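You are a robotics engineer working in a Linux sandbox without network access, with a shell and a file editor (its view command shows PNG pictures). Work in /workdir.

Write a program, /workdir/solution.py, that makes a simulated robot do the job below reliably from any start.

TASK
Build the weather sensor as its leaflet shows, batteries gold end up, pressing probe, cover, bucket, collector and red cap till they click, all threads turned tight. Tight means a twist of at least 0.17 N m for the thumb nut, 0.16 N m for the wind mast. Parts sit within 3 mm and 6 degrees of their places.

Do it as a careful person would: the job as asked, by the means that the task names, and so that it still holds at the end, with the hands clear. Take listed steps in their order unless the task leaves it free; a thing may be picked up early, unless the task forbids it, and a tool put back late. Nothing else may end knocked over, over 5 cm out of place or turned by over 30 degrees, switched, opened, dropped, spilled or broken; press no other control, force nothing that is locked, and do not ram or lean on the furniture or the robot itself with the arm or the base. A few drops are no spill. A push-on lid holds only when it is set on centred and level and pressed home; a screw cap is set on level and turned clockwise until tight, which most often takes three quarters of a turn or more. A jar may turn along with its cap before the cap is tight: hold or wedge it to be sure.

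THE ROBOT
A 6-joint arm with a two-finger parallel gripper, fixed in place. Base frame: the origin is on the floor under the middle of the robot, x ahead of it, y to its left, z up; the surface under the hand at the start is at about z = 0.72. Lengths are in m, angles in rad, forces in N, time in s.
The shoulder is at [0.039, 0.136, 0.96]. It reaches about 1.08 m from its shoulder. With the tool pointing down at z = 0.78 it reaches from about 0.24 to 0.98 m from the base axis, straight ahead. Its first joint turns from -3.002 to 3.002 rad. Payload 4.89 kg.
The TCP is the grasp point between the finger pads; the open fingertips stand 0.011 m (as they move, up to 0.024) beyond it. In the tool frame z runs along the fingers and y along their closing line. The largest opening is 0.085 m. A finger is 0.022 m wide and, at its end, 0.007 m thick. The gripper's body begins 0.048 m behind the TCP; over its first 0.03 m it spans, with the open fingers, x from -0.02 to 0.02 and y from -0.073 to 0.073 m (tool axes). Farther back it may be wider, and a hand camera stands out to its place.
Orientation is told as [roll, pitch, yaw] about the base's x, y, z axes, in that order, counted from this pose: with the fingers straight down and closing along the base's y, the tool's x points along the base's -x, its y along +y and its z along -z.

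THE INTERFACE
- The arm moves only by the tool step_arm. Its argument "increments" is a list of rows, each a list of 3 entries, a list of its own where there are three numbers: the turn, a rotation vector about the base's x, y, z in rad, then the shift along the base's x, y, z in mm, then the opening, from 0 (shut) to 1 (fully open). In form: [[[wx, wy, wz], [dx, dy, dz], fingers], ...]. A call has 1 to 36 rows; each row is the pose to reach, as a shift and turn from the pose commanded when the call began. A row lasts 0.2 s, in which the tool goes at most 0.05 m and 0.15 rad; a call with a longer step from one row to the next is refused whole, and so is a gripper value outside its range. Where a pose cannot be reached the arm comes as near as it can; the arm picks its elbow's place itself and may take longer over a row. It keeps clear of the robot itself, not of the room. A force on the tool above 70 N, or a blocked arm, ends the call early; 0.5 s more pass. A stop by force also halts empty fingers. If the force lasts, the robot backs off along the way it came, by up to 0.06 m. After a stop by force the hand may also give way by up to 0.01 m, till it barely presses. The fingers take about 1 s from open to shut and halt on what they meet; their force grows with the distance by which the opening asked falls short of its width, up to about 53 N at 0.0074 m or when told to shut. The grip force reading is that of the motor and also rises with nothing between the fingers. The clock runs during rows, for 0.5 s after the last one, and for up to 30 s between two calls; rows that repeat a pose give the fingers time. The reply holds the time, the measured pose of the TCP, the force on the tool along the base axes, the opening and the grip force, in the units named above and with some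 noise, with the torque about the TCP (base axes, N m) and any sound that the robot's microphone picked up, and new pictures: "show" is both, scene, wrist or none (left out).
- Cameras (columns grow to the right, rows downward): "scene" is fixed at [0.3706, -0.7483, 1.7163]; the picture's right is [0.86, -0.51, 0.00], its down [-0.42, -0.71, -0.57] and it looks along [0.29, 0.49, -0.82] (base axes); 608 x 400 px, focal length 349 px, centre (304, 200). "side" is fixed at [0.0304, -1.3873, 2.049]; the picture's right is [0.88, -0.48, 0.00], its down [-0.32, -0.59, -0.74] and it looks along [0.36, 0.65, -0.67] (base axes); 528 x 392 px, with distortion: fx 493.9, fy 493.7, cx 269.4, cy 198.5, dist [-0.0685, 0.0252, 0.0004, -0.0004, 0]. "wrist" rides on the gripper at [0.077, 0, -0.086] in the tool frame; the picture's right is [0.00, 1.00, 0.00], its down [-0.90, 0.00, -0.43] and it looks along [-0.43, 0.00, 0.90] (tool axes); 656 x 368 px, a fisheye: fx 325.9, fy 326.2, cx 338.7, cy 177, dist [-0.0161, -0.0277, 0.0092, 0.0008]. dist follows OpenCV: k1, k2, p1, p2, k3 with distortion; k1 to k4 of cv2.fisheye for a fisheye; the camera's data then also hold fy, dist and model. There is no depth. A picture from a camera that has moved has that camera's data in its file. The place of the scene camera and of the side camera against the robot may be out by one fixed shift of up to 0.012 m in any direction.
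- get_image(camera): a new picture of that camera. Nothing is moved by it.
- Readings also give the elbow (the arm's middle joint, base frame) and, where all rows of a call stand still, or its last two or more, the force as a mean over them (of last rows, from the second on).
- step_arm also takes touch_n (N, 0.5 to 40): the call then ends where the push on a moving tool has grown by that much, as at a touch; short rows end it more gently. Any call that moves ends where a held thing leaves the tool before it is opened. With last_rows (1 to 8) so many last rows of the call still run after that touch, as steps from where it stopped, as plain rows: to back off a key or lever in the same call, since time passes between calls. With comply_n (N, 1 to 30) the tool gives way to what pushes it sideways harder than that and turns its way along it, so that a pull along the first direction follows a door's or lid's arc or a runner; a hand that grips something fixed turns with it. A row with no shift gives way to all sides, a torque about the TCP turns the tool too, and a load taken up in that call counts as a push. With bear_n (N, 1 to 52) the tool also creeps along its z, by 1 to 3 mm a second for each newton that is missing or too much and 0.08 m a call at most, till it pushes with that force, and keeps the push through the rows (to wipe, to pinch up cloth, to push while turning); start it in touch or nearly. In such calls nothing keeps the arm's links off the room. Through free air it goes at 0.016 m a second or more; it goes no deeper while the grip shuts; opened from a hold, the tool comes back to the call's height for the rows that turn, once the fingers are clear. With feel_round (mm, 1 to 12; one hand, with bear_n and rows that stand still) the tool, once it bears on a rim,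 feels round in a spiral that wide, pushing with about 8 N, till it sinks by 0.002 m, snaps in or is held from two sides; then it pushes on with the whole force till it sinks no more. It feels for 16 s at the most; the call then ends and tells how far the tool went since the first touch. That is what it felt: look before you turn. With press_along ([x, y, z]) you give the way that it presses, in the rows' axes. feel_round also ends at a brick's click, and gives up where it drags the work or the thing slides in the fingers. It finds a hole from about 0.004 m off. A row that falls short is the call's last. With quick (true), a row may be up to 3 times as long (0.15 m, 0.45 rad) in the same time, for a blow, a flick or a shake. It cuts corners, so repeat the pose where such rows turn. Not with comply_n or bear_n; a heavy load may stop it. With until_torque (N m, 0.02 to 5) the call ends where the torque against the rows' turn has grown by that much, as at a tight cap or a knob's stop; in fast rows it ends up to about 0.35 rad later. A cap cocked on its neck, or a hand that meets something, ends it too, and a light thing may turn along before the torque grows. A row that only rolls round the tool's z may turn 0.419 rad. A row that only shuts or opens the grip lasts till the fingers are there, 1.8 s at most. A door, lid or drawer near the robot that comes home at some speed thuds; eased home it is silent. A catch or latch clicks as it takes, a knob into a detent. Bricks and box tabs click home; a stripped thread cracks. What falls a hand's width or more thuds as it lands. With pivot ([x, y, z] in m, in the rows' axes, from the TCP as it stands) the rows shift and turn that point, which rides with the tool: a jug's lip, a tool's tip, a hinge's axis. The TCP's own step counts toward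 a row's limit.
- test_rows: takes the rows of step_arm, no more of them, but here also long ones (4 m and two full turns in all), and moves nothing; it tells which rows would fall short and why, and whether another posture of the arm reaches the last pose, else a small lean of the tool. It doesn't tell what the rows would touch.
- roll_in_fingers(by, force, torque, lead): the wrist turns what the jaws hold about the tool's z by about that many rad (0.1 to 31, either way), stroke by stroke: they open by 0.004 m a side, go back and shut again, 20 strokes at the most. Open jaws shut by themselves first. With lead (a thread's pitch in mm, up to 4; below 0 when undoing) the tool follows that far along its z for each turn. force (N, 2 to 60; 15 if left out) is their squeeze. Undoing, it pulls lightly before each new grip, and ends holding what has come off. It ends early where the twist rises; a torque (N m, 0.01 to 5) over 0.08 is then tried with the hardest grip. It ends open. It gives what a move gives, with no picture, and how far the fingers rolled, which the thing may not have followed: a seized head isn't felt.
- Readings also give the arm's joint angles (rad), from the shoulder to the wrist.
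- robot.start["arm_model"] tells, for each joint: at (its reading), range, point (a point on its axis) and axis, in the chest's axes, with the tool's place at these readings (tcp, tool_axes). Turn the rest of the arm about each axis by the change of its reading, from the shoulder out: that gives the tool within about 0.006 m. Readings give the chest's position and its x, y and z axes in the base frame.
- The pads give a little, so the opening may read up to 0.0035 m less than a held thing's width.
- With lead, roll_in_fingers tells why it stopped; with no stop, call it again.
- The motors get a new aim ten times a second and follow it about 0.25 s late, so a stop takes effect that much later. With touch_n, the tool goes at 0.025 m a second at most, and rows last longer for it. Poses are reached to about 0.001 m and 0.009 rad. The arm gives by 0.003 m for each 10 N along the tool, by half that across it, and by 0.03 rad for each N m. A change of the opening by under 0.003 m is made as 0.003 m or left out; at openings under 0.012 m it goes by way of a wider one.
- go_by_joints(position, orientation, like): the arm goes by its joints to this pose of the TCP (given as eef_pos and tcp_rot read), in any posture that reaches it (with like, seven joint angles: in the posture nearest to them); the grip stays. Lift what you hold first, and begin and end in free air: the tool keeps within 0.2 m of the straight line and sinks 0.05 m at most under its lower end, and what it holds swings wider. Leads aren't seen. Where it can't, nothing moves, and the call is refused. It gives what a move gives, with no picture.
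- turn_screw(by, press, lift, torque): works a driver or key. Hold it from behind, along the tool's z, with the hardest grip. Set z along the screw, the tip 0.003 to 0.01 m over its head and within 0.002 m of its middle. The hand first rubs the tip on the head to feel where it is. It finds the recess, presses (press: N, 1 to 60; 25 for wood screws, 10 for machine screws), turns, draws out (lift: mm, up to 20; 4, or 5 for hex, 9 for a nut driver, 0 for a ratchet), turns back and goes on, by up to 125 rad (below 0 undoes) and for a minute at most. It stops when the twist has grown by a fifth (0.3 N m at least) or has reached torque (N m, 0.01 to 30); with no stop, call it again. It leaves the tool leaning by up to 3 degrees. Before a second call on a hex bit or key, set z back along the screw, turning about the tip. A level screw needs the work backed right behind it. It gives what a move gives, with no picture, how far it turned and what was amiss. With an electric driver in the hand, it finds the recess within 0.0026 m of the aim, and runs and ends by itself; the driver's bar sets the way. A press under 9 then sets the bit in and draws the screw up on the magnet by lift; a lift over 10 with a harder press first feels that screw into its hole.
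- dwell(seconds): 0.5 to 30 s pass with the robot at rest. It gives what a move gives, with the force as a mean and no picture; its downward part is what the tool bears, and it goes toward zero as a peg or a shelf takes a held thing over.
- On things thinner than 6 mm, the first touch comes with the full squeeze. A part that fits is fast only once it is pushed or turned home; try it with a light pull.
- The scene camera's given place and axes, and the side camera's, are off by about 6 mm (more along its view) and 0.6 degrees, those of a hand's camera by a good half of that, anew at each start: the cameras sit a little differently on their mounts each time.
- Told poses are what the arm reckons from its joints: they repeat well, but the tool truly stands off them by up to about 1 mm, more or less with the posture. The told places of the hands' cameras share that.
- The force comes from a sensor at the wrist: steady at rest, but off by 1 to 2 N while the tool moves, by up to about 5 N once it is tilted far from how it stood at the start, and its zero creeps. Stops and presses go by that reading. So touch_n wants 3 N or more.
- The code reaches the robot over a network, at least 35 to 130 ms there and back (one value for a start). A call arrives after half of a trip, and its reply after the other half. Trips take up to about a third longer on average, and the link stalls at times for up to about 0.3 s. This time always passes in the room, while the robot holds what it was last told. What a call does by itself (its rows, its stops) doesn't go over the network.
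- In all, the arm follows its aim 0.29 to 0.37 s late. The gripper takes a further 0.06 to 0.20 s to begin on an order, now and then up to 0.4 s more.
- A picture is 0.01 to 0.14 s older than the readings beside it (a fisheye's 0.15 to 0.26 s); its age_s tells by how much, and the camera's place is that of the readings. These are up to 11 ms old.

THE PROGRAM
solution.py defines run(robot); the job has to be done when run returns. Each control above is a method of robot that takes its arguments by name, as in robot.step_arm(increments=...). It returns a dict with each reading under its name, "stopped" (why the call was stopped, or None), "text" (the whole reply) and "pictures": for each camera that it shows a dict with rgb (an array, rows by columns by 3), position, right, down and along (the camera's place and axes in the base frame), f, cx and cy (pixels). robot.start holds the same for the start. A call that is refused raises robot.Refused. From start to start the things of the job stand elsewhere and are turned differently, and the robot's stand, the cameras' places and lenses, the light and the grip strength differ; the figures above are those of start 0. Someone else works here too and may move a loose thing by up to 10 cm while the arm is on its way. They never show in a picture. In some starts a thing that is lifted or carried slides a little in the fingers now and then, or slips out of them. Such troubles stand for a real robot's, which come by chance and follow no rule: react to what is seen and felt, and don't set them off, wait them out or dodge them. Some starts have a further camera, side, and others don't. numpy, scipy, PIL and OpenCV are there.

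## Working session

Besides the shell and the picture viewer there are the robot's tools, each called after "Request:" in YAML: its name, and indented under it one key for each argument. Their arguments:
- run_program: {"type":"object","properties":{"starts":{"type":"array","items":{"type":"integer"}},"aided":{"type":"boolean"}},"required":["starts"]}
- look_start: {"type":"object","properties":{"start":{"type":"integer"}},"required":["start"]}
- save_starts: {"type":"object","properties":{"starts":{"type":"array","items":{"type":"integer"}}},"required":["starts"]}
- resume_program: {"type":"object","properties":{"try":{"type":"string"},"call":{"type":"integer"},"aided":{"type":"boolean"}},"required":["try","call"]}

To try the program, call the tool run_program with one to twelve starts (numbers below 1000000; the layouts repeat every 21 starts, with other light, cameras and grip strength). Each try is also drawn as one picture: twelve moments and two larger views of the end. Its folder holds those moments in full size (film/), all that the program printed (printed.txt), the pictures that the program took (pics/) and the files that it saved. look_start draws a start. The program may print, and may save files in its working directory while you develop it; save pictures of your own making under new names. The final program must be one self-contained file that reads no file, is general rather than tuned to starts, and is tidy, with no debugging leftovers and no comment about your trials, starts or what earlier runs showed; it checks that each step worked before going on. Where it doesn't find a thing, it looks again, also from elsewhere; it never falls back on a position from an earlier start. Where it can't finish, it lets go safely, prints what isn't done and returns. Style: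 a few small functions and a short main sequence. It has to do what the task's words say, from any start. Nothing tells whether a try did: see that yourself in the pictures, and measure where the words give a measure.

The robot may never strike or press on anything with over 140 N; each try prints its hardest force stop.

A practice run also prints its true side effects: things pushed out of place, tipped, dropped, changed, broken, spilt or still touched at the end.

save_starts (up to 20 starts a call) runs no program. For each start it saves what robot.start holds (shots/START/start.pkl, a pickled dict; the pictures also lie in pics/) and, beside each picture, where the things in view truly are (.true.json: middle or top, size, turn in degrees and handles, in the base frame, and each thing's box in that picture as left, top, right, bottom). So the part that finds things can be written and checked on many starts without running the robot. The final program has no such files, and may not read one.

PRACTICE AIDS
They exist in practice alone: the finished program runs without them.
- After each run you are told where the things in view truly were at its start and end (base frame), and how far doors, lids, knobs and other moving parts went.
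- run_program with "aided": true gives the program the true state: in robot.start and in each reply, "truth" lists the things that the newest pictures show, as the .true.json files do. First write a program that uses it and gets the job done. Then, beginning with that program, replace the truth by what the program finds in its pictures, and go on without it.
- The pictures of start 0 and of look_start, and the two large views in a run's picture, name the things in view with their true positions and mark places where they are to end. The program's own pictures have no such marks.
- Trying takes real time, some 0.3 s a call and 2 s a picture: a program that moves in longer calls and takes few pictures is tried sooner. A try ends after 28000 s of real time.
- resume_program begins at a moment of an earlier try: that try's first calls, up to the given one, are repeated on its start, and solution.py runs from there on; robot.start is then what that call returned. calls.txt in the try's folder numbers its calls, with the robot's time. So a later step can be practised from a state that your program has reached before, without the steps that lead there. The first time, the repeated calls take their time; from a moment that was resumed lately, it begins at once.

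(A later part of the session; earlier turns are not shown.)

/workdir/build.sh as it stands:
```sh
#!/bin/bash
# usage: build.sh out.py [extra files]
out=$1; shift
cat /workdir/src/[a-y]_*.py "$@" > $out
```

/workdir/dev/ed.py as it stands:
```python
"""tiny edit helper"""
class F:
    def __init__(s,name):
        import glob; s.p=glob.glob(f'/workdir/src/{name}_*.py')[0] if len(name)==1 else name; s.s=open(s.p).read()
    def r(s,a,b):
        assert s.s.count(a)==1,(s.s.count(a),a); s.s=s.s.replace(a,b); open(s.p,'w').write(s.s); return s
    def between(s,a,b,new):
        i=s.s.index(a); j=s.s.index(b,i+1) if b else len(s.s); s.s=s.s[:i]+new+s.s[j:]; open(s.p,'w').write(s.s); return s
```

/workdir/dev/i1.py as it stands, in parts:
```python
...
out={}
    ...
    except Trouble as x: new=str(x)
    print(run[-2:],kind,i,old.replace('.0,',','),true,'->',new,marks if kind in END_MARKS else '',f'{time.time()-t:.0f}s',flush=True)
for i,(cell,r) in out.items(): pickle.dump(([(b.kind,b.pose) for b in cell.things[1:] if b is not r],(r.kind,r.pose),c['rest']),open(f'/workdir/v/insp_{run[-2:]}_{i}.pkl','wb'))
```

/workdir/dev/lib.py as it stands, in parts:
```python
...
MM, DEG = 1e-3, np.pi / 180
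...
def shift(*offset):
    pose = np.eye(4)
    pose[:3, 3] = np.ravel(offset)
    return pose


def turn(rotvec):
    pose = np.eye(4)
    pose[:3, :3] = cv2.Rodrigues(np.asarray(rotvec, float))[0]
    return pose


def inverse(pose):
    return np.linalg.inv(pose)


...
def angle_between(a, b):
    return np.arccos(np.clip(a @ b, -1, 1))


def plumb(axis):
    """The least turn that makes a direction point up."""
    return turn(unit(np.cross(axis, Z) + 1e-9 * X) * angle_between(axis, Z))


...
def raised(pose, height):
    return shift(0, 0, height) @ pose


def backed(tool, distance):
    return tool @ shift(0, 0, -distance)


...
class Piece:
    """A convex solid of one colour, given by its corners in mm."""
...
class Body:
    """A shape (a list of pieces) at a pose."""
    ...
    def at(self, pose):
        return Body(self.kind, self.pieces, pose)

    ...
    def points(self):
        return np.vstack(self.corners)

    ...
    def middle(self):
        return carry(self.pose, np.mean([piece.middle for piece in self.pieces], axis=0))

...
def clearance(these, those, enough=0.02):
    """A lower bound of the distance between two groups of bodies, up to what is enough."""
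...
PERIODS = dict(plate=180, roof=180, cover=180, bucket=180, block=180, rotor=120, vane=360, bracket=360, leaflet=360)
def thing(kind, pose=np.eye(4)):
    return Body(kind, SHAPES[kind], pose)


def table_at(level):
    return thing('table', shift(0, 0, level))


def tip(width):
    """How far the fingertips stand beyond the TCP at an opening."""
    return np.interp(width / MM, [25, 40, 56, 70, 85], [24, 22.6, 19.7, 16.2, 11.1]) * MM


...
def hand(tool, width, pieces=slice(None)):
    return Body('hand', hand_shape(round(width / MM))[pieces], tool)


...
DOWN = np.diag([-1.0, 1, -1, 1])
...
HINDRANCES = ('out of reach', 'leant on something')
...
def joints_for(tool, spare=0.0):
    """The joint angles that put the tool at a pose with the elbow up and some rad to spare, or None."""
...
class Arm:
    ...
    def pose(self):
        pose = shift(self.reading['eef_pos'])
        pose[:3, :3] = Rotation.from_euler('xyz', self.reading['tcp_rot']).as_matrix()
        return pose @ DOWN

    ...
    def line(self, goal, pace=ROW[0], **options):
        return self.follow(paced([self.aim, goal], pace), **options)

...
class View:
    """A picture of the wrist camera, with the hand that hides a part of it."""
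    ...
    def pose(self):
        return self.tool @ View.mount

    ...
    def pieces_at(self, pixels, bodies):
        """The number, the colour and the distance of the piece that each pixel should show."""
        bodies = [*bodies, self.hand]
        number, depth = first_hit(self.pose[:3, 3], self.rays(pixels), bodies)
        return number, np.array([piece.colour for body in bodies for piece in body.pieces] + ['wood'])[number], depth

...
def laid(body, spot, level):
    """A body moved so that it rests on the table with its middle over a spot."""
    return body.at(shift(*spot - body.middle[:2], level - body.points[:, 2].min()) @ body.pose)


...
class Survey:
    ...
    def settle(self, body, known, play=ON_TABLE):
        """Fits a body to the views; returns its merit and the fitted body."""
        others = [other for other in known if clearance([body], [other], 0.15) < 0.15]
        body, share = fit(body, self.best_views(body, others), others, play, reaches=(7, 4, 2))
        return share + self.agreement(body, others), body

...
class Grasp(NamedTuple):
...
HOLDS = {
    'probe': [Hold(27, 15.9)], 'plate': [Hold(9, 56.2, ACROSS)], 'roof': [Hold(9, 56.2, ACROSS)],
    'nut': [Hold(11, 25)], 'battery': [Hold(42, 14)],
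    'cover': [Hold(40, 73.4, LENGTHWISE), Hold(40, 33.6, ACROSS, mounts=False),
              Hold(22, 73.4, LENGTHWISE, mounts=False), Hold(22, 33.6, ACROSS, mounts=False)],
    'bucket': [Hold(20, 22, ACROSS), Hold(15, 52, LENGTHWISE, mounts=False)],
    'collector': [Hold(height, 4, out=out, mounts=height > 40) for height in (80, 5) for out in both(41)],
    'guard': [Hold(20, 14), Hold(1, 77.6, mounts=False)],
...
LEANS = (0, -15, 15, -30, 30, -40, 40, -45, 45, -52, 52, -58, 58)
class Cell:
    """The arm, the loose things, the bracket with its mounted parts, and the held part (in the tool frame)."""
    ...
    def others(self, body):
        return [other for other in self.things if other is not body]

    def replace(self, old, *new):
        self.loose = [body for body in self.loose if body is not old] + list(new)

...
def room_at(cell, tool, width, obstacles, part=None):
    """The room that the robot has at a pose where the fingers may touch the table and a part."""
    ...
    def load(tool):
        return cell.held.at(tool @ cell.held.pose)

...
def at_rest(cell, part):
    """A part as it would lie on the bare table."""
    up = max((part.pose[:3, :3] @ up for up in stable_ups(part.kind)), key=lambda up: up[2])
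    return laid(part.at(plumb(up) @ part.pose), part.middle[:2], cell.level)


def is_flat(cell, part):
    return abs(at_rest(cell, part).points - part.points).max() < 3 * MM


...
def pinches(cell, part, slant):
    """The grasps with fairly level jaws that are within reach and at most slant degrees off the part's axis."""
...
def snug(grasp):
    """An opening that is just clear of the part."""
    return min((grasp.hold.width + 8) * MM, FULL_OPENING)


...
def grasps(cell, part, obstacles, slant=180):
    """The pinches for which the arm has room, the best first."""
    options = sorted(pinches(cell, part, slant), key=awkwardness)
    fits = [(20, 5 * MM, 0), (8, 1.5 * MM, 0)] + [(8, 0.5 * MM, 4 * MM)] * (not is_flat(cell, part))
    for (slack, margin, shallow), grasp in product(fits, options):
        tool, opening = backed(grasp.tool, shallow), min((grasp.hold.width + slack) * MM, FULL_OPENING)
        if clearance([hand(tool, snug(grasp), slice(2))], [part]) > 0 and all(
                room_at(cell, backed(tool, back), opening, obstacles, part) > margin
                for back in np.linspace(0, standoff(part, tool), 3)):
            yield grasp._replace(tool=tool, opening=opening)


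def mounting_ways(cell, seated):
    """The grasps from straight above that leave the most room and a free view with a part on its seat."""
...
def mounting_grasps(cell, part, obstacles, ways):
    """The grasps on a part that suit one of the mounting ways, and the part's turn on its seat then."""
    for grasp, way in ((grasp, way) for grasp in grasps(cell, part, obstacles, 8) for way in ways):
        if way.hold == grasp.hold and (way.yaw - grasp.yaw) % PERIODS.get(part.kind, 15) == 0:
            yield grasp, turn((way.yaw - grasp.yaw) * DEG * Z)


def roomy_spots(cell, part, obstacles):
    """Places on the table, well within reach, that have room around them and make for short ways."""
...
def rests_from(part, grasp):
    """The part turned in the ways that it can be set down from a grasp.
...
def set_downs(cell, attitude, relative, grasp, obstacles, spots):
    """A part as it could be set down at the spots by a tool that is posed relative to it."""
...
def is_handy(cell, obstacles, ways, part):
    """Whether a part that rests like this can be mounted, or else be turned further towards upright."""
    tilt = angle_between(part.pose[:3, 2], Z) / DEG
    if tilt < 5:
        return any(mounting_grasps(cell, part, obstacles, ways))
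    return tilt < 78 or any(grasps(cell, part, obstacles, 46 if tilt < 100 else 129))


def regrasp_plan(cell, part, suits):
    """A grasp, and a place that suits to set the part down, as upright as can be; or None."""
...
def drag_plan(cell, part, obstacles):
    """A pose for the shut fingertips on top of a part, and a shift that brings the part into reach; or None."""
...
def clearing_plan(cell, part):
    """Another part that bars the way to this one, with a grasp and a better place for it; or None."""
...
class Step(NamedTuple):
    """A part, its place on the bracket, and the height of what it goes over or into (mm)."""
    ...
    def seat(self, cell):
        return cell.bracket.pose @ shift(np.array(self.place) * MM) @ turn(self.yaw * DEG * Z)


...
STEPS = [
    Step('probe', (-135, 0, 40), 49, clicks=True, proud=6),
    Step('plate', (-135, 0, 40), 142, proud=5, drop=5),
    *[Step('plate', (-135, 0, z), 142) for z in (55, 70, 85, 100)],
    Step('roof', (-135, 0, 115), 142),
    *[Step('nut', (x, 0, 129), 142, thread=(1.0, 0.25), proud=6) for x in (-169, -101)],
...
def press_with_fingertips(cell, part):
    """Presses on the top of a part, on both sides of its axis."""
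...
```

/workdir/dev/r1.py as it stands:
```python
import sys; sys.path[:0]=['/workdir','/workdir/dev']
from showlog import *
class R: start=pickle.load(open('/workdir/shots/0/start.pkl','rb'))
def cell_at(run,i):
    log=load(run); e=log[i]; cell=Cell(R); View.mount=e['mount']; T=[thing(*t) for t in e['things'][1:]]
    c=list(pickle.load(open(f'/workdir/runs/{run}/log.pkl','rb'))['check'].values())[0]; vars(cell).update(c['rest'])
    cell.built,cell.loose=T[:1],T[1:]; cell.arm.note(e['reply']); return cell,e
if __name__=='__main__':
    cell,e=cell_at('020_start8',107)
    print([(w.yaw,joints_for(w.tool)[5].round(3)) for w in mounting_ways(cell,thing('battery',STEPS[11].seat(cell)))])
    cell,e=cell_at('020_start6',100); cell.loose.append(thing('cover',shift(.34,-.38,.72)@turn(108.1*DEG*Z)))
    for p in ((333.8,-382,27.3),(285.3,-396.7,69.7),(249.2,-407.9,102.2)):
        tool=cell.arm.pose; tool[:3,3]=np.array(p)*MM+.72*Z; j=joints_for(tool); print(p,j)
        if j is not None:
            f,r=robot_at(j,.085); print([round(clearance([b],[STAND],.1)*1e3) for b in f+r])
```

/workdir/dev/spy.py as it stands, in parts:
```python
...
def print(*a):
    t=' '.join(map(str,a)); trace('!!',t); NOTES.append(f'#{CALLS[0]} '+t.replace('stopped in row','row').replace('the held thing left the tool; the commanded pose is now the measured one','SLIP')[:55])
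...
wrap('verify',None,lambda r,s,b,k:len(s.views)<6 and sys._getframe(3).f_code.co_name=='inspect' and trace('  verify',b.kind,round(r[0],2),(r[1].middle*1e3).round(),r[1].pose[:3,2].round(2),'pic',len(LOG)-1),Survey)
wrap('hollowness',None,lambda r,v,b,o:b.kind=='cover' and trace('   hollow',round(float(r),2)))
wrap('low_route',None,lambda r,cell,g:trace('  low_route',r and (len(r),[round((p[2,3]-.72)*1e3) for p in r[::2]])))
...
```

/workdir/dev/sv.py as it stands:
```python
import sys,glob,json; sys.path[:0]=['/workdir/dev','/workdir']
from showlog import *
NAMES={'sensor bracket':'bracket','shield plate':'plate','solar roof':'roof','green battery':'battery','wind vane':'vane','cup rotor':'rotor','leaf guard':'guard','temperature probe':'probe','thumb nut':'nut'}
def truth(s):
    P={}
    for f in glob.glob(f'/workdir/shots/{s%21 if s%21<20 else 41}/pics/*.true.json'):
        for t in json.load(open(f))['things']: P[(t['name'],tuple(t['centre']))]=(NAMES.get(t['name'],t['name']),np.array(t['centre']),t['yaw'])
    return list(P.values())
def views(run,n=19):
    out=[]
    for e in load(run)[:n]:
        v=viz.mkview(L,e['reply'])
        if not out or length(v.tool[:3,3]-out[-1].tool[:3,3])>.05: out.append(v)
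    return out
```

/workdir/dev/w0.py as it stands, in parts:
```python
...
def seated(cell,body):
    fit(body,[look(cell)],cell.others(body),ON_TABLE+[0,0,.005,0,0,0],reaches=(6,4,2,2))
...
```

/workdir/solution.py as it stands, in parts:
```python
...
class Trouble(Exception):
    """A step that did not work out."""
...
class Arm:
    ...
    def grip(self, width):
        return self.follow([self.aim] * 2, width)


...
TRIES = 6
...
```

```bash
cd /workdir && PYTHONPATH=dev python - <<'E'
from ed import *
e=F('e')
e.r("collector=({-7: 1, -1: -2, 5: 1}, 0.1)","collector=({-9: 1, -2.5: -2, 4: 1}, 0.12)")
e.between("        supports = [*known","    def settle(",'''        gaps = [clearance([body], [*known, table_at(self.level)]) for _, body in leads]
        return max(((merit - (apart < -5 * MM) - 0.3 * (apart > 5 * MM), body)
                    for (merit, body), apart in zip(leads, gaps)), key=merit_of)

''')
E
./build.sh dev/lib.py; cat > dev/p4.py <<'E'
"""plans for saved inspections"""
from r1 import *
import time
def plans(tag,cell,part):
    step=next(s for s in STEPS if s.kind==part.kind); ways=mounting_ways(cell,thing(part.kind,step.seat(cell))); out=[]; t=time.time()
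    tilt=lambda b:round(angle_between(b.pose[:3,2],Z)/DEG)
    for _ in range(6):
        if any(mounting_grasps(cell,part,cell.others(part),ways)): out.append('MOUNT'); break
        if plan:=regrasp_plan(cell,part,partial(is_handy,cell,cell.others(part),ways)):
            g,p=plan; new=at_rest(cell,p) if tilt(p)>78 or is_flat(cell,p) else laid(p.at(plumb(p.pose[:3,2])@p.pose),p.middle[:2],cell.level)
            out.append(f'regrasp h{g.hold.height} lean{angle_between(-g.tool[:3,2],Z)/DEG:.0f} {tilt(part)}->{tilt(p)}')
        elif plan:=drag_plan(cell,part,cell.others(part)): new=at_rest(cell,part.at(plan[1]@part.pose)); out.append('drag')
        elif plan:=clearing_plan(cell,part): cell.replace(plan[0],plan[2]); out.append('clear '+plan[0].kind); continue
        else: out.append('STUCK'); break
        cell.replace(part,new); part=new
    print(tag,part.kind,out,f'{time.time()-t:.0f}s',flush=True)
for a in sys.argv[1:]:
    T,p,rest=pickle.load(open(f'/workdir/v/insp_{a.split("@")[0]}.pkl','rb')); cell=Cell(R); vars(cell).update(rest); cell.barred=[]
    T=[thing(*t) for t in T]; part=thing(*p)
    if '@' in a: part=laid(thing(part.kind,turn(int(a.split('@')[1])*DEG*X)),part.middle[:2],cell.level)
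    cell.built,cell.loose=T[:1],T[1:]+[part]; plans(a,cell,part)
E
cd dev; (for s in 29 35 39 40; do python i1.py 021_start$s collector $([ $s = 35 ] && echo 516,523); done; python i1.py 021_start25 rotor 577) > ../v/o1.txt 2>&1 &
python p4.py 39_563 27_486 27_486@180 27_661 41_546 32_313; wait; cut -d'>' -f2 ../v/o1.txt; python p4.py 29_498 35_523 35_507 39_414 25_577
```

```text
39_563 rotor ['drag', 'drag', 'drag', 'drag', 'drag', 'drag'] 197s
27_486 guard ['regrasp h1 lean52 142->33', 'MOUNT'] 1s
27_486@180 guard ['regrasp h1 lean52 180->66', 'MOUNT'] 3s
27_661 vane ['regrasp h25 lean0 0->0', 'MOUNT'] 0s
41_546 vane ['STUCK'] 7s
32_313 plate ['regrasp h9 lean21 20->0', 'MOUNT'] 0s
 [838, 110, 763] [0.85, -0.53, 0.0] [0.89, 0.2, 0.2, 0.89] 5s
 [838, 110, 763] [0.85, -0.53, 0.0] [0.82, 0.22, 0.82, 0.22] 4s
 [838, 110, 763] [0.85, -0.53, 0.0] [0.89, 0.2, 0.89, 0.2] 4s
 [838, 110, 763] [0.85, -0.53, 0.0] [0.87, 0.15, 0.87, 0.16] 4s
 [736, 132, 762] [0.95, 0.31, 0.0] [0.5, 0.42, 0.87, 0.5, 0.5, 0.89] 19s
 [800, 96, 761] [-0.0, -0.0, -1.0] [0.34, 0.5, 0.25, 0.5] 4s
 [817, 119, 763] [0.06, 1.0, -0.0] [0.39, 0.94, 0.94, 0.39] 7s
 [817, 119, 763] [0.05, 1.0, -0.0] [0.46, 0.96, 0.46, 0.96] 6s
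 [860, -39, 761] [-0.0, -0.0, -1.0] [0.28, 0.5, 0.36, 0.5] 15s
 [759, 75, 764] [0.0, 0.0, 1.0] [0.99, 0.5, 0.99, 0.5] 4s
 [604, -175, 760] [-0.0, -0.0, 1.0]  15s
29_498 collector ['STUCK'] 49s
Still running in the background as job /tmp/bash_jobs.1000/57530823ec43 (pid 14680).
```

```bash
cd /workdir; cat /tmp/bash_jobs.1000/57530823ec43/stdout | tail -4; kill -- -$(cat /tmp/bash_jobs.1000/57530823ec43/pid); sed -i 's/4: 1}, 0.12)/4: 1}, 0.17)/' src/e_find.py; ./build.sh dev/lib.py; cat > dev/p5.py <<'E'
from r1 import *
import time
from collections import Counter
for a in sys.argv[1:]:
    T,p,rest=pickle.load(open(f'/workdir/v/insp_{a}.pkl','rb')); cell=Cell(R); vars(cell).update(rest); cell.barred=[]
    T=[thing(*t) for t in T]; part=thing(*p); cell.built,cell.loose=T[:1],T[1:]+[part]; O=cell.others(part)
    key=lambda g:(g.hold.height,round(angle_between(-g.tool[:3,2],part.pose[:3,2])/DEG/5)*5)
    P=list(pinches(cell,part,180)); print(a,part.kind,'pinches',sorted(Counter(map(key,P)).items()))
    print(' fingers clear',sorted(Counter(key(g) for g in P if clearance([hand(g.tool,snug(g),slice(2))],[part])>0).items()))
    G=list(grasps(cell,part,O)); print(' grasps',sorted(Counter(map(key,G)).items()))
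    print(' rests',sorted(Counter((key(g),round(angle_between(r.pose[:3,2],Z)/DEG)) for g in G for r in rests_from(part,g)).items()))
E
cd dev; python p5.py 39_563 41_546 29_498 35_523
```

```text
 [604, -175, 760] [-0.0, -0.0, 1.0]  15s
29_498 collector ['STUCK'] 49s
35_523 collector ['drag', 'drag', 'drag', 'drag', 'drag', 'drag'] 366s
35_507 collector ['MOUNT'] 0s
39_563 rotor pinches [((3, 120), 34), ((3, 130), 40), ((3, 135), 42), ((3, 140), 45), ((3, 150), 45), ((3, 165), 45), ((3, 180), 22), ((37, 120), 34), ((37, 130), 36), ((37, 135), 40), ((37, 140), 45), ((37, 150), 45), ((37, 165), 45), ((37, 180), 22)]
 fingers clear [((3, 135), 16), ((3, 140), 16), ((3, 150), 45), ((3, 165), 45), ((3, 180), 22)]
 grasps [((3, 135), 22), ((3, 140), 28), ((3, 150), 88), ((3, 165), 88), ((3, 180), 44)]
 rests [(((3, 135), 180), 22), (((3, 140), 180), 28), (((3, 150), 180), 88), (((3, 165), 180), 88), (((3, 180), 180), 44)]
41_546 vane pinches [((25, 60), 2), ((25, 75), 2), ((25, 90), 2), ((25, 105), 2), ((25, 120), 2), ((25, 130), 2), ((25, 135), 2), ((25, 140), 2), ((25, 150), 2)]
 fingers clear []
 grasps []
 rests []
29_498 collector pinches [((5, 45), 2), ((5, 50), 2), ((5, 60), 4), ((5, 75), 4), ((5, 90), 4), ((5, 105), 4), ((5, 120), 4), ((5, 130), 4), ((5, 135), 4), ((5, 140), 4), ((5, 150), 4), ((80, 60), 2), ((80, 75), 4), ((80, 90), 4), ((80, 105), 4), ((80, 120), 4), ((80, 130), 4), ((80, 135), 4), ((80, 140), 4), ((80, 150), 4)]
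 fingers clear []
 grasps []
 rests []
35_523 collector pinches [((5, 120), 61), ((5, 130), 66), ((5, 135), 74), ((5, 140), 77), ((5, 150), 91), ((5, 165), 92), ((5, 180), 46), ((80, 120), 65), ((80, 130), 66), ((80, 135), 74), ((80, 140), 81), ((80, 150), 91), ((80, 165), 92), ((80, 180), 46)]
 fingers clear [((5, 150), 32), ((5, 165), 92), ((5, 180), 46)]
 grasps [((5, 150), 54), ((5, 165), 178), ((5, 180), 90)]
 rests [(((5, 150), 180), 54), (((5, 165), 180), 178), (((5, 180), 180), 90)]
```

```bash
cd /workdir; sed -i 's/slice(2))\], \[part\]) > 0 and all(/slice(2))], [part]) > -2 * MM and all(/' src/f_plan.py; ./build.sh dev/lib.py; cd dev; sed -i 's/\[part\])>0)/[part])>-.002)/' p5.py; python p5.py 39_563 29_498 35_523 39_414| grep -v pinches | cut -c1-260; timeout 400 python p4.py 39_563 29_498 35_523 39_414 25_577
```

```text
 fingers clear [((3, 120), 34), ((3, 130), 40), ((3, 135), 42), ((3, 140), 45), ((3, 150), 45), ((3, 165), 45), ((3, 180), 22)]
 grasps [((3, 120), 26), ((3, 130), 54), ((3, 135), 56), ((3, 140), 70), ((3, 150), 88), ((3, 165), 88), ((3, 180), 44)]
 rests [(((3, 120), 60), 26), (((3, 120), 65), 26), (((3, 120), 70), 26), (((3, 120), 180), 26), (((3, 130), 66), 54), (((3, 130), 71), 54), (((3, 130), 76), 54), (((3, 130), 180), 54), (((3, 135), 180), 56), (((3, 140), 180), 70), (((3, 150), 180), 88), (((3,
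 fingers clear []
 grasps []
 rests []
 fingers clear [((5, 130), 11), ((5, 135), 31), ((5, 140), 38), ((5, 150), 61), ((5, 165), 92), ((5, 180), 46)]
 grasps [((5, 135), 52), ((5, 140), 62), ((5, 150), 104), ((5, 165), 178), ((5, 180), 90)]
 rests [(((5, 135), 90), 52), (((5, 135), 180), 52), (((5, 140), 90), 62), (((5, 140), 180), 62), (((5, 150), 180), 104), (((5, 165), 180), 178), (((5, 180), 180), 90)]
 fingers clear []
 grasps []
 rests []
39_563 rotor ['regrasp h3 lean58 180->60', 'MOUNT'] 2s
29_498 collector ['STUCK'] 48s
35_523 collector ['regrasp h5 lean40 180->90', 'regrasp h80 lean52 90->0', 'MOUNT'] 3s
39_414 collector ['STUCK'] 18s
25_577 rotor ['MOUNT'] 0s
```

```bash
cd /workdir; sed -i "s/mounts=height > 40) for height in (80, 5)/mounts=height == 80) for height in (80, 85, 0)/" src/f_plan.py; ./build.sh dev/lib.py; cd dev; python p5.py 29_498 39_414| grep -v pinches | cut -c1-260; timeout 400 python p4.py 29_498 35_523 39_414 35_516; cat drop.py
```

```text
 fingers clear []
 grasps []
 rests []
 fingers clear []
 grasps []
 rests []
29_498 collector ['STUCK'] 63s
35_523 collector ['regrasp h0 lean40 180->90', 'regrasp h85 lean52 90->0', 'MOUNT'] 3s
39_414 collector ['STUCK'] 24s
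35_516 collector ['regrasp h0 lean40 90->90', 'regrasp h85 lean40 90->0', 'MOUNT'] 1s
DROP=0.8; TRIES=4
```

```bash
cd /workdir/dev; cat > p6.py <<'E'
from r1 import *
T,p,rest=pickle.load(open(f'/workdir/v/insp_39_414.pkl','rb')); cell=Cell(R); vars(cell).update(rest); cell.barred=[]
part=thing(*p)
for g in pinches(cell,part,180):
    s=round(angle_between(-g.tool[:3,2],part.pose[:3,2])/DEG)
    if s<50 or s>130:
        h=hand(g.tool,snug(g),slice(2)); print(g.hold.height,g.hold.out,g.yaw,s,round(g.tool[2,1],2),[round(clearance([h],[Body('x',[q],part.pose)])*1e3,1) for q in part.pieces if clearance([h],[Body('x',[q],part.pose)])<0])
E
python p6.py | head -20
```

```text
80 -41 0 135 0.0 [np.float64(-17.8), np.float64(-17.9), np.float64(-4.8), np.float64(-2.9)]
80 -41 0 45 0.0 [np.float64(-0.8), np.float64(-0.9), np.float64(-2.9)]
80 -41 0 142 0.0 [np.float64(-19.4), np.float64(-19.4), np.float64(-2.8), np.float64(-2.9)]
80 -41 0 38 0.0 [np.float64(-0.5), np.float64(-0.5), np.float64(-2.9)]
80 -41 0 148 0.0 [np.float64(-20.4), np.float64(-20.0), np.float64(-0.7), np.float64(-2.9)]
80 -41 0 32 0.0 [np.float64(-0.0), np.float64(-0.1), np.float64(-2.9)]
80 -41 180 45 0.0 [np.float64(-0.8), np.float64(-0.9), np.float64(-2.9)]
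80 -41 180 135 0.0 [np.float64(-17.8), np.float64(-17.9), np.float64(-2.9), np.float64(-4.8)]
80 -41 180 38 0.0 [np.float64(-0.5), np.float64(-0.5), np.float64(-2.9)]
80 -41 180 142 0.0 [np.float64(-19.4), np.float64(-19.4), np.float64(-2.9), np.float64(-2.8)]
80 -41 180 32 0.0 [np.float64(-0.0), np.float64(-0.1), np.float64(-2.9)]
80 -41 180 148 0.0 [np.float64(-20.4), np.float64(-20.0), np.float64(-2.9), np.float64(-0.7)]
80 41 0 135 0.0 [np.float64(-17.8), np.float64(-17.9), np.float64(-2.9), np.float64(-4.8)]
80 41 0 45 0.0 [np.float64(-0.8), np.float64(-0.9), np.float64(-2.9)]
80 41 0 142 0.0 [np.float64(-19.4), np.float64(-19.4), np.float64(-2.9), np.float64(-2.8)]
80 41 0 38 0.0 [np.float64(-0.5), np.float64(-0.5), np.float64(-2.9)]
80 41 0 148 0.0 [np.float64(-20.4), np.float64(-20.0), np.float64(-2.9), np.float64(-0.7)]
80 41 0 32 0.0 [np.float64(-0.0), np.float64(-0.1), np.float64(-2.9)]
80 41 180 45 0.0 [np.float64(-0.8), np.float64(-0.9), np.float64(-2.9)]
80 41 180 135 0.0 [np.float64(-17.8), np.float64(-17.9), np.float64(-4.8), np.float64(-2.9)]
```

```bash
cd /workdir; sed -i 's/\[part\]) > -2 \* MM and all(/[part]) > -3.5 * MM and all(/' src/f_plan.py; sed -i "s/mounts=height == 80) for height in (80, 85, 0)/mounts=height > 40) for height in (80, 5)/" src/f_plan.py; ./build.sh dev/lib.py; cd dev;  sed -i 's/\[part\])>-.002)/[part])>-.0035)/' p5.py; python p5.py 39_563 29_498 39_414| grep  fingers | cut -c1-260; timeout 400 python p4.py 29_498 35_523 39_414 35_516 39_563
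```

```text
 fingers clear [((3, 120), 34), ((3, 130), 40), ((3, 135), 42), ((3, 140), 45), ((3, 150), 45), ((3, 165), 45), ((3, 180), 22), ((37, 120), 13)]
 fingers clear [((5, 120), 4), ((5, 130), 4), ((5, 135), 4), ((5, 140), 4), ((5, 150), 4), ((80, 60), 2)]
 fingers clear [((5, 120), 4), ((5, 130), 4), ((5, 135), 4), ((5, 140), 4), ((5, 150), 4), ((80, 30), 4), ((80, 40), 4), ((80, 45), 4), ((80, 50), 4), ((80, 60), 4)]
29_498 collector ['drag', 'drag', 'drag', 'regrasp h5 lean52 90->90', 'regrasp h80 lean52 90->0', 'MOUNT'] 26s
35_523 collector ['regrasp h5 lean40 180->90', 'regrasp h80 lean52 90->0', 'MOUNT'] 3s
39_414 collector ['regrasp h80 lean52 90->0', 'MOUNT'] 1s
35_516 collector ['drag', 'drag', 'regrasp h5 lean52 90->90', 'regrasp h80 lean52 90->0', 'MOUNT'] 6s
39_563 rotor ['regrasp h3 lean58 180->60', 'MOUNT'] 2s
```

```bash
cd /workdir; sed -i "s/for height in (80, 5)/for height in (80, 1)/" src/f_plan.py; ./build.sh dev/lib.py; cd dev; timeout 400 python p4.py 29_498 35_523 35_516; cd ..; awk 'length>120{print FILENAME": "FNR": "length}' src/*.py; grep -n "kind == '\|kind in ('" src/*.py
```

```text
29_498 collector ['regrasp h1 lean40 90->90', 'regrasp h1 lean40 90->90', 'regrasp h1 lean40 90->90', 'regrasp h1 lean40 90->90', 'regrasp h1 lean40 90->90', 'regrasp h1 lean40 90->90'] 13s
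35_523 collector ['regrasp h1 lean40 180->90', 'regrasp h80 lean58 90->0', 'MOUNT'] 2s
35_516 collector ['regrasp h1 lean40 90->90', 'regrasp h80 lean52 90->0', 'MOUNT'] 1s
src/c_arm.py: 101: 122
src/e_find.py: 170: 122
src/f_plan.py: 215: 123
src/f_plan.py: 247: 121
src/f_plan.py: 294: 121
src/i_build.py:60:    yaws = range(0, PERIODS[step.kind], 30) if step.kind in ('vane', 'rotor') else [0]
src/i_build.py:78:        if caught > home or step.kind == 'probe':
src/i_build.py:120:    width = max(0, 2 * length(top[:, :2] - part.pose[:2, 3]).max() - 0.011) * (part.kind == 'collector')
src/i_build.py:168:    twist = turn(gap(seat, part.pose)[5] * Z * (step.kind in ('vane', 'rotor')))
```

```bash
cd /workdir/dev; cat > p6.py <<'E'
from r1 import *
T,p,rest=pickle.load(open(f'/workdir/v/insp_29_498.pkl','rb')); cell=Cell(R); vars(cell).update(rest); cell.barred=[]
T=[thing(*t) for t in T]; part=thing(*p); cell.built,cell.loose=T[:1],T[1:]+[part]; O=cell.others(part)
step=next(s for s in STEPS if s.kind==part.kind); ways=mounting_ways(cell,thing(part.kind,step.seat(cell)))
g,p=regrasp_plan(cell,part,partial(is_handy,cell,O,ways)); cell.replace(part,p); part=p; print(p.middle,p.pose[:3,2])
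spots=list(roomy_spots(cell,part,O)); print(np.round(spots,2).tolist())
for g in grasps(cell,part,O,60):
    for a in rests_from(part,g):
        if a.pose[2,2]>.9:
            S=list(set_downs(cell,a,inverse(part.pose)@g.tool,g,O,spots)); print(g.hold,round(angle_between(-g.tool[:3,2],part.pose[:3,2])/DEG),g.opening,len(S),sum(is_handy(cell,O,ways,s) for s in S[:10]))
E
python p6.py
```

```text
[0.82       0.12       0.76277008] [ 6.13555253e-01 -7.89651791e-01  6.12323400e-17]
[[0.82, 0.12], [0.8, 0.18], [0.8, 0.06], [0.82, 0.0], [0.74, 0.24], [0.68, 0.3], [0.62, 0.36], [0.88, 0.1], [0.56, 0.42], [0.32, 0.44], [0.88, 0.16], [0.26, 0.4], [0.26, 0.46], [0.46, 0.64], [0.74, 0.08], [0.2, 0.42]]
Hold(height=80, width=4, yaws=(0, 15, 30, 45, 60, 75, 90, 105, 120, 135, 150, 165, 180, 195, 210, 225, 240, 255, 270, 285, 300, 315, 330, 345), out=-41, mounts=True) 45 0.024 0 0
Hold(height=80, width=4, yaws=(0, 15, 30, 45, 60, 75, 90, 105, 120, 135, 150, 165, 180, 195, 210, 225, 240, 255, 270, 285, 300, 315, 330, 345), out=41, mounts=True) 45 0.024 0 0
Hold(height=80, width=4, yaws=(0, 15, 30, 45, 60, 75, 90, 105, 120, 135, 150, 165, 180, 195, 210, 225, 240, 255, 270, 285, 300, 315, 330, 345), out=-41, mounts=True) 50 0.012 0 0
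Hold(height=80, width=4, yaws=(0, 15, 30, 45, 60, 75, 90, 105, 120, 135, 150, 165, 180, 195, 210, 225, 240, 255, 270, 285, 300, 315, 330, 345), out=41, mounts=True) 50 0.012 0 0
Hold(height=80, width=4, yaws=(0, 15, 30, 45, 60, 75, 90, 105, 120, 135, 150, 165, 180, 195, 210, 225, 240, 255, 270, 285, 300, 315, 330, 345), out=-41, mounts=True) 45 0.012 0 0
Hold(height=80, width=4, yaws=(0, 15, 30, 45, 60, 75, 90, 105, 120, 135, 150, 165, 180, 195, 210, 225, 240, 255, 270, 285, 300, 315, 330, 345), out=41, mounts=True) 45 0.012 0 0
```

```bash
cd /workdir; PYTHONPATH=dev python - <<'E'
from ed import *
f=F('f')
f.r("room_at(cell, way, grasp.opening, obstacles, placed) > 6 * MM","room_at(cell, way, grasp.opening, obstacles) > 6 * MM")
f.between("def pinches(","def snug(",'''def pinch_places(part):
    """Each hold and yaw that leaves the jaws fairly level, with its frame: y along the jaws, x level."""
    for hold in HOLDS[part.kind]:
        for yaw in hold.yaws:
            place = part.pose @ turn(yaw * DEG * Z) @ shift(0, hold.out * MM, hold.height * MM)
            x, y, z = place[:3, 1]
            if abs(z) < (0.5 if part.kind in PERIODS or abs(place[2, 2]) > 0.8 else 0.14):
                yield hold, yaw, shift(place[:3, 3]) @ turn(np.arctan2(-x, y) * Z) @ turn(np.arcsin(z) * X)


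def pinches(cell, part, slant):
    """The grasps that are within reach and at most slant degrees off the part's axis."""
    for (hold, yaw, frame), lean in product(pinch_places(part), LEANS):
        width = hold.width * MM
        tool = backed(frame @ turn(lean * DEG * Y) @ DOWN, tip(width) - 8 * MM)
        if angle_between(-tool[:3, 2], part.pose[:3, 2]) < (slant + 0.1) * DEG:
            lowest = min(hand(tool, opening, FINGERS).points[:, 2].min() for opening in (width, width + 0.02))
            tool = raised(tool, max(0, cell.level + 1.2 * MM - lowest))
            if joints_for(tool) is not None:
                yield Grasp(tool, hold, yaw)


''')
f.r("hand(tool, snug(grasp), slice(2))","hand(tool, snug(grasp), FINGERS)").r("[hand(tool, width, slice(2))], [hand(tool, width, slice(2, None)), *rest]","[hand(tool, width, FINGERS)], [hand(tool, width, BEHIND_FINGERS), *rest]")
f.r("""        sight = Body('sight', [Piece('air', (grasp.tool @ View.mount)[:3, 3] / MM, seated.points / MM)], shift(0.03 * Z))
""","""        camera = (grasp.tool @ View.mount)[:3, 3]
        sight = Body('sight', [Piece('air', camera / MM, seated.points / MM)], shift(0.03 * Z))
""")
f.r("""        options = [laid(attitude.at(turn(yaw * DEG * Z) @ attitude.pose), spot, cell.level) for yaw in range(0, 360, 20)]
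""","""        options = [laid(body, spot, cell.level) for body in turned]
""").r("""    start = joints_for(grasp.tool)
    for spot in spots:""","""    start = joints_for(grasp.tool)
    turned = [attitude.at(turn(yaw * DEG * Z) @ attitude.pose) for yaw in range(0, 360, 20)]
    for spot in spots:""")
F('b').r('''def hand(tool, width, pieces=slice(None)):''','''FINGERS, BEHIND_FINGERS, IN_SIGHT = slice(2), slice(2, None), slice(5)


def hand(tool, width, pieces=slice(None)):''')
F('d').r("reading['opening'], slice(5))","reading['opening'], IN_SIGHT)")
F('c').r("""            self.clicked |= 'snap' in self.reading['text']
            stop = self.reading['stopped'] or next((words for words in HINDRANCES if words in self.reading['text']), None)
""","""            text = self.reading['text']
            self.clicked |= 'snap' in text
            stop = self.reading['stopped'] or next((words for words in HINDRANCES if words in text), None)
""")
F('e').r("""                (number, colours, _), without = view.pieces_at(pixels, [body, *others]), view.pieces_at(pixels, others)[1]
""","""                number, colours, _ = view.pieces_at(pixels, [body, *others])
                _, without, _ = view.pieces_at(pixels, others)
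""")
i=F('i')
i.between("class Step(NamedTuple):","    @property\n    def rise",'''class Step(NamedTuple):
    """A part, its place on the bracket, and the height of what it goes over or into (mm)."""
    kind: str
    place: tuple
    mouth: float
    yaw: float = 0.0
    clicks: bool = False
    spins: bool = False  # It turns freely on its seat.
    feels: bool = False  # It catches so close to its seat that it always has to feel its way in.
    thread: tuple = ()   # The pitch in mm and the torque to reach in N m.
    proud: float = 1.0   # How high it may stand above its seat before it is fastened.
    drop: float = 0.0    # The height from which it is left to slide down by itself.

''')
i.r("49, clicks=True, proud=6)","49, clicks=True, feels=True, proud=6)").r("171), 249)","171), 249, spins=True)").r("197.8), 249)","197.8), 249, spins=True)")
i.r("if step.kind in ('vane', 'rotor') else [0]","if step.spins else [0]").r("or step.kind == 'probe':","or step.feels:").r("* Z * (step.kind in ('vane', 'rotor')))","* Z * step.spins)")
i.between("def press_with_fingertips(","    arm.line(raised(tool, 0.02), width",'''def press_with_fingertips(cell, part):
    """Presses on the top of a part, with the fingers spread if it is one that is held by its rim."""
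    arm, width = cell.arm, max(0, 2 * abs(cell.grasp.hold.out) - 7) * MM
    top = np.r_[part.pose[:2, 3], part.points[:, 2].max() + tip(width)]
    tool = shift(top) @ turn(np.arctan2(-arm.aim[0, 1], arm.aim[1, 1]) * Z) @ DOWN
''')
E
./build.sh dev/lib.py; cd dev; timeout 400 python p4.py 29_498 35_523 35_516 39_563 27_486 27_661; cat p1.py; cd ..; sed -i "s/wrap('hollowness',None,lambda r,v,b,o:b.kind=='cover'/wrap('end_mark',None,lambda r,v,b,o:b.kind in END_MARKS/" dev/spy.py
```

```text
29_498 collector ['regrasp h1 lean40 90->90', 'regrasp h80 lean45 90->0', 'MOUNT'] 1s
35_523 collector ['regrasp h1 lean40 180->90', 'regrasp h80 lean58 90->0', 'MOUNT'] 3s
35_516 collector ['regrasp h1 lean40 90->90', 'regrasp h80 lean52 90->0', 'MOUNT'] 1s
39_563 rotor ['regrasp h3 lean58 180->60', 'MOUNT'] 2s
27_486 guard ['regrasp h1 lean52 142->33', 'MOUNT'] 1s
27_661 vane ['regrasp h25 lean0 0->0', 'MOUNT'] 0s
"""offline planner study on detected worlds"""
import sys,time; sys.path.insert(0,'/workdir/dev')
from sv import *
class R: start=pickle.load(open('/workdir/shots/0/start.pkl','rb'))
def at(cell,tool,w):
    cell.arm.reading={**cell.arm.reading,'joint angles':np.insert(joints_for(tool),2,0),'opening':w}; cell.arm.aim=tool
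def carried(cell,part,g,goal):
    cell.replace(part); cell.held=part.at(inverse(g.tool)@part.pose); at(cell,backed(g.tool,.022),g.hold.width*MM); t=time.time()
    r=low_route(cell,goal@inverse(cell.held.pose)); cell.held=None; STAT.append((time.time()-t,len(r) if r else 0)); return '' if r else '^'
def study(cell,steps):
  out=[]
  for step in steps:
    seated=thing(step.kind,step.seat(cell)); ways=mounting_ways(cell,seated); parts=[b for b in cell.loose if b.kind==step.kind]
    if not parts: out.append(f'{step.kind}:MISSING'); continue
    part=min(parts,key=lambda body:(not any(mounting_grasps(cell,body,cell.others(body),ways)),length(body.middle-seated.middle)))
    r=length(part.middle[:2]-SHOULDER[:2]); n=''
    for _ in range(5):
        g=next(mounting_grasps(cell,part,cell.others(part),ways),None)
        if g: n+=carried(cell,part,g[0],raised(seated.pose@g[1],(step.mouth-step.place[2]+20)*MM)); break
        if plan:=regrasp_plan(cell,part,partial(is_handy,cell,cell.others(part),ways)):
            n+=f"[{angle_between(plan[1].pose[:3,2],Z)/DEG:.0f}/{np.arccos(min(1,-plan[0].tool[2,2]))/DEG:.0f}]"+carried(cell,part,plan[0],raised(plan[1].pose,.018)); part=plan[1]
            if .1<part.pose[2,2]<.99: part=laid(part.at(plumb(part.pose[:3,2])@part.pose),part.middle[:2],cell.level)
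            cell.loose.append(part)
        elif plan:=drag_plan(cell,part,cell.others(part)): n+=f'D{length(plan[1][:3,3])*1e3:.0f}'; new=part.at(plan[1]@part.pose); cell.replace(part,new); part=new
        elif plan:=clearing_plan(cell,part): n+='C'+plan[0].kind+carried(cell,plan[0],plan[1],raised(plan[2].pose,.018)); cell.loose.append(plan[2])
        else: n+='FAIL'; break
    if n and n!='[0/40]': out.append(f'{step.kind[:5]}@{r:.2f}:{n}')
    cell.replace(part); cell.built.append(seated)
  return out
def world(s):
    W=pickle.load(open(f'/workdir/v/world{s}.pkl','rb')); cell=Cell(R); cell.edge=W['edge']; T=[thing(*t) for t in W['things']]
    cell.built=[t for t in T if t.kind=='bracket']; cell.loose=[t for t in T if t.kind!='bracket']; return cell
STAT=[]
if __name__=='__main__':
  for s in sys.argv[1:]:
    t0=time.time(); cell=world(s.rstrip('uf'))
    if s[-1] in 'uf':
        cell.loose=[laid(b.at(b.pose@turn(np.r_[RESTS[b.kind][-1 if s[-1]=='u' else 0],0]*DEG)),b.middle[:2],cell.level) if b.kind in RESTS and b.upright else b for b in cell.loose]
    out=study(cell,STEPS); print(s,f'{time.time()-t0:.0f}s',np.max(STAT,0).round(1),' '.join(out),flush=True)
```

```bash
cd /workdir; cat dev/w1.py; (python dev/p1.py 0 1 2 3 4 5 6 7 8 9 10 > v/o1.txt 2>&1 &  python dev/p1.py 11 12 13 14 15 16 17 18 19 20 > v/o2.txt 2>&1; wait); cat v/o1.txt v/o2.txt | cut -c1-250
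```

```text
import pickle,sys
for r in sys.argv[1:]:
    c=list(pickle.load(open(f'runs/{r}/log.pkl','rb'))['check'].values())[0]
    pickle.dump(dict(things=c['built']+c['loose'],edge=c['rest']['edge']),open(f'v/world{int(r.split("start")[1])%21}.pkl','wb'))
0 13s [ 1.1 29. ] probe@0.61:[90/0][0/40] rotor@0.94:[0/15] cap@0.79:[0/15]
1 15s [ 1.1 34. ] probe@0.67:[90/0][0/40] plate@0.98:[0/15] roof@0.92:[0/15] nut@0.94:[0/15] cover@0.55:[90/0][0/40] bucke@0.85:D40[90/15][0/40] mast@0.85:[92/15][0/40]
2 14s [ 1.1 35. ] roof@0.62:[0/30] bucke@0.51:[90/15][0/40] cap@0.76:[0/15]^
3 13s [ 1.1 35. ] probe@0.47:D40[0/40] plate@1.04:D40[0/30] plate@0.97:D40[0/15] nut@0.92:[0/15] mast@0.99:[92/30][0/40]
4 12s [ 1.2 35. ] probe@0.54:[90/0][0/40]
5 13s [ 1.2 35. ] plate@0.70:D40 cover@0.82:[90/0][0/40] bucke@0.74:[90/0][0/40]
6 12s [ 1.2 35. ] cover@0.44:[90/0][0/40] bucke@0.57:[90/30][0/40]
7 10s [ 1.2 40. ] nut@0.96:[0/15]
8 13s [ 1.2 40. ] 
9 13s [ 1.2 40. ] probe@0.82:[90/0][0/40] mast@0.78:[92/0][0/40] cap@0.75:[0/30]
10 14s [ 1.2 40. ] plate@0.99:D40[0/15] plate@0.98:CmastD70 cap@0.81:[0/15]
11 12s [ 0.5 38. ] probe@0.65:[90/0][0/40] bucke@0.49:[90/0][0/40] mast@0.99:[92/15][0/40]
12 18s [ 0.5 40. ] probe@0.92:[90/0][0/40] plate@1.06:CmastD160 roof@0.95:[0/15] nut@1.02:D40[0/15] batte@0.92:[0/15] bucke@0.52:[90/0][0/40]
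13 15s [ 0.7 43. ] probe@0.63:[90/0][0/40] mast@0.77:[92/0][0/40] rotor@0.93:[0/15] cap@0.55:[0/15]
14 15s [ 0.9 43. ] cap@0.69:[0/15]
15 12s [ 0.9 43. ] probe@0.74:[90/0][0/40] plate@0.95:D40 nut@0.99:[0/15] guard@0.95:[0/15] mast@1.04:D160[0/40]
16 12s [ 1.5 43. ] plate@0.96:D110 nut@0.99:[0/30]
17 11s [ 1.5 43. ] probe@0.87:[90/0][0/40] plate@0.92:[0/15] roof@1.00:[0/30] bucke@0.87:[90/15][0/40]
18 11s [ 1.5 43. ] plate@0.97:[0/15] bucke@0.64:[90/0][0/40]
19 13s [ 1.5 43. ] 
20 16s [ 1.5 43. ] plate@0.94:[0/30] nut@0.95:[0/15] bucke@0.51:[90/0][0/40] cap@0.75:[0/15]
```

```bash
cd /workdir; PYTHONPATH=dev python - <<'E'
from ed import *
s=F('/workdir/dev/spy.py')
s.r("DROP=0; DROPPED=set();","DROP=0; DROPPED=[]; EACH=1; UPTO=20;").r("NOW[0] not in DROPPED","DROPPED.count(NOW[0])<EACH").r("DROPPED.add(","DROPPED.append(").r("cell.arm.grip(0); raise Trouble('test drop')","raise Trouble('test drop')").r("if n>=SKIP[0]: return","if UPTO>n>=SKIP[0]: return")
E
cat > dev/drop2.py <<'E'
DROP=0.8; TRIES=5; EACH=2; UPTO=7; STEPS[:]=STEPS[13:]+STEPS[:13]; GROUPS=(0,3,7,20); DROPPED+=[0,0,6]
E
./build.sh solution.py dev/spy.py dev/drop2.py; python -c "import ast;ast.parse(open('solution.py').read())"
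```

```text
(no output)
```

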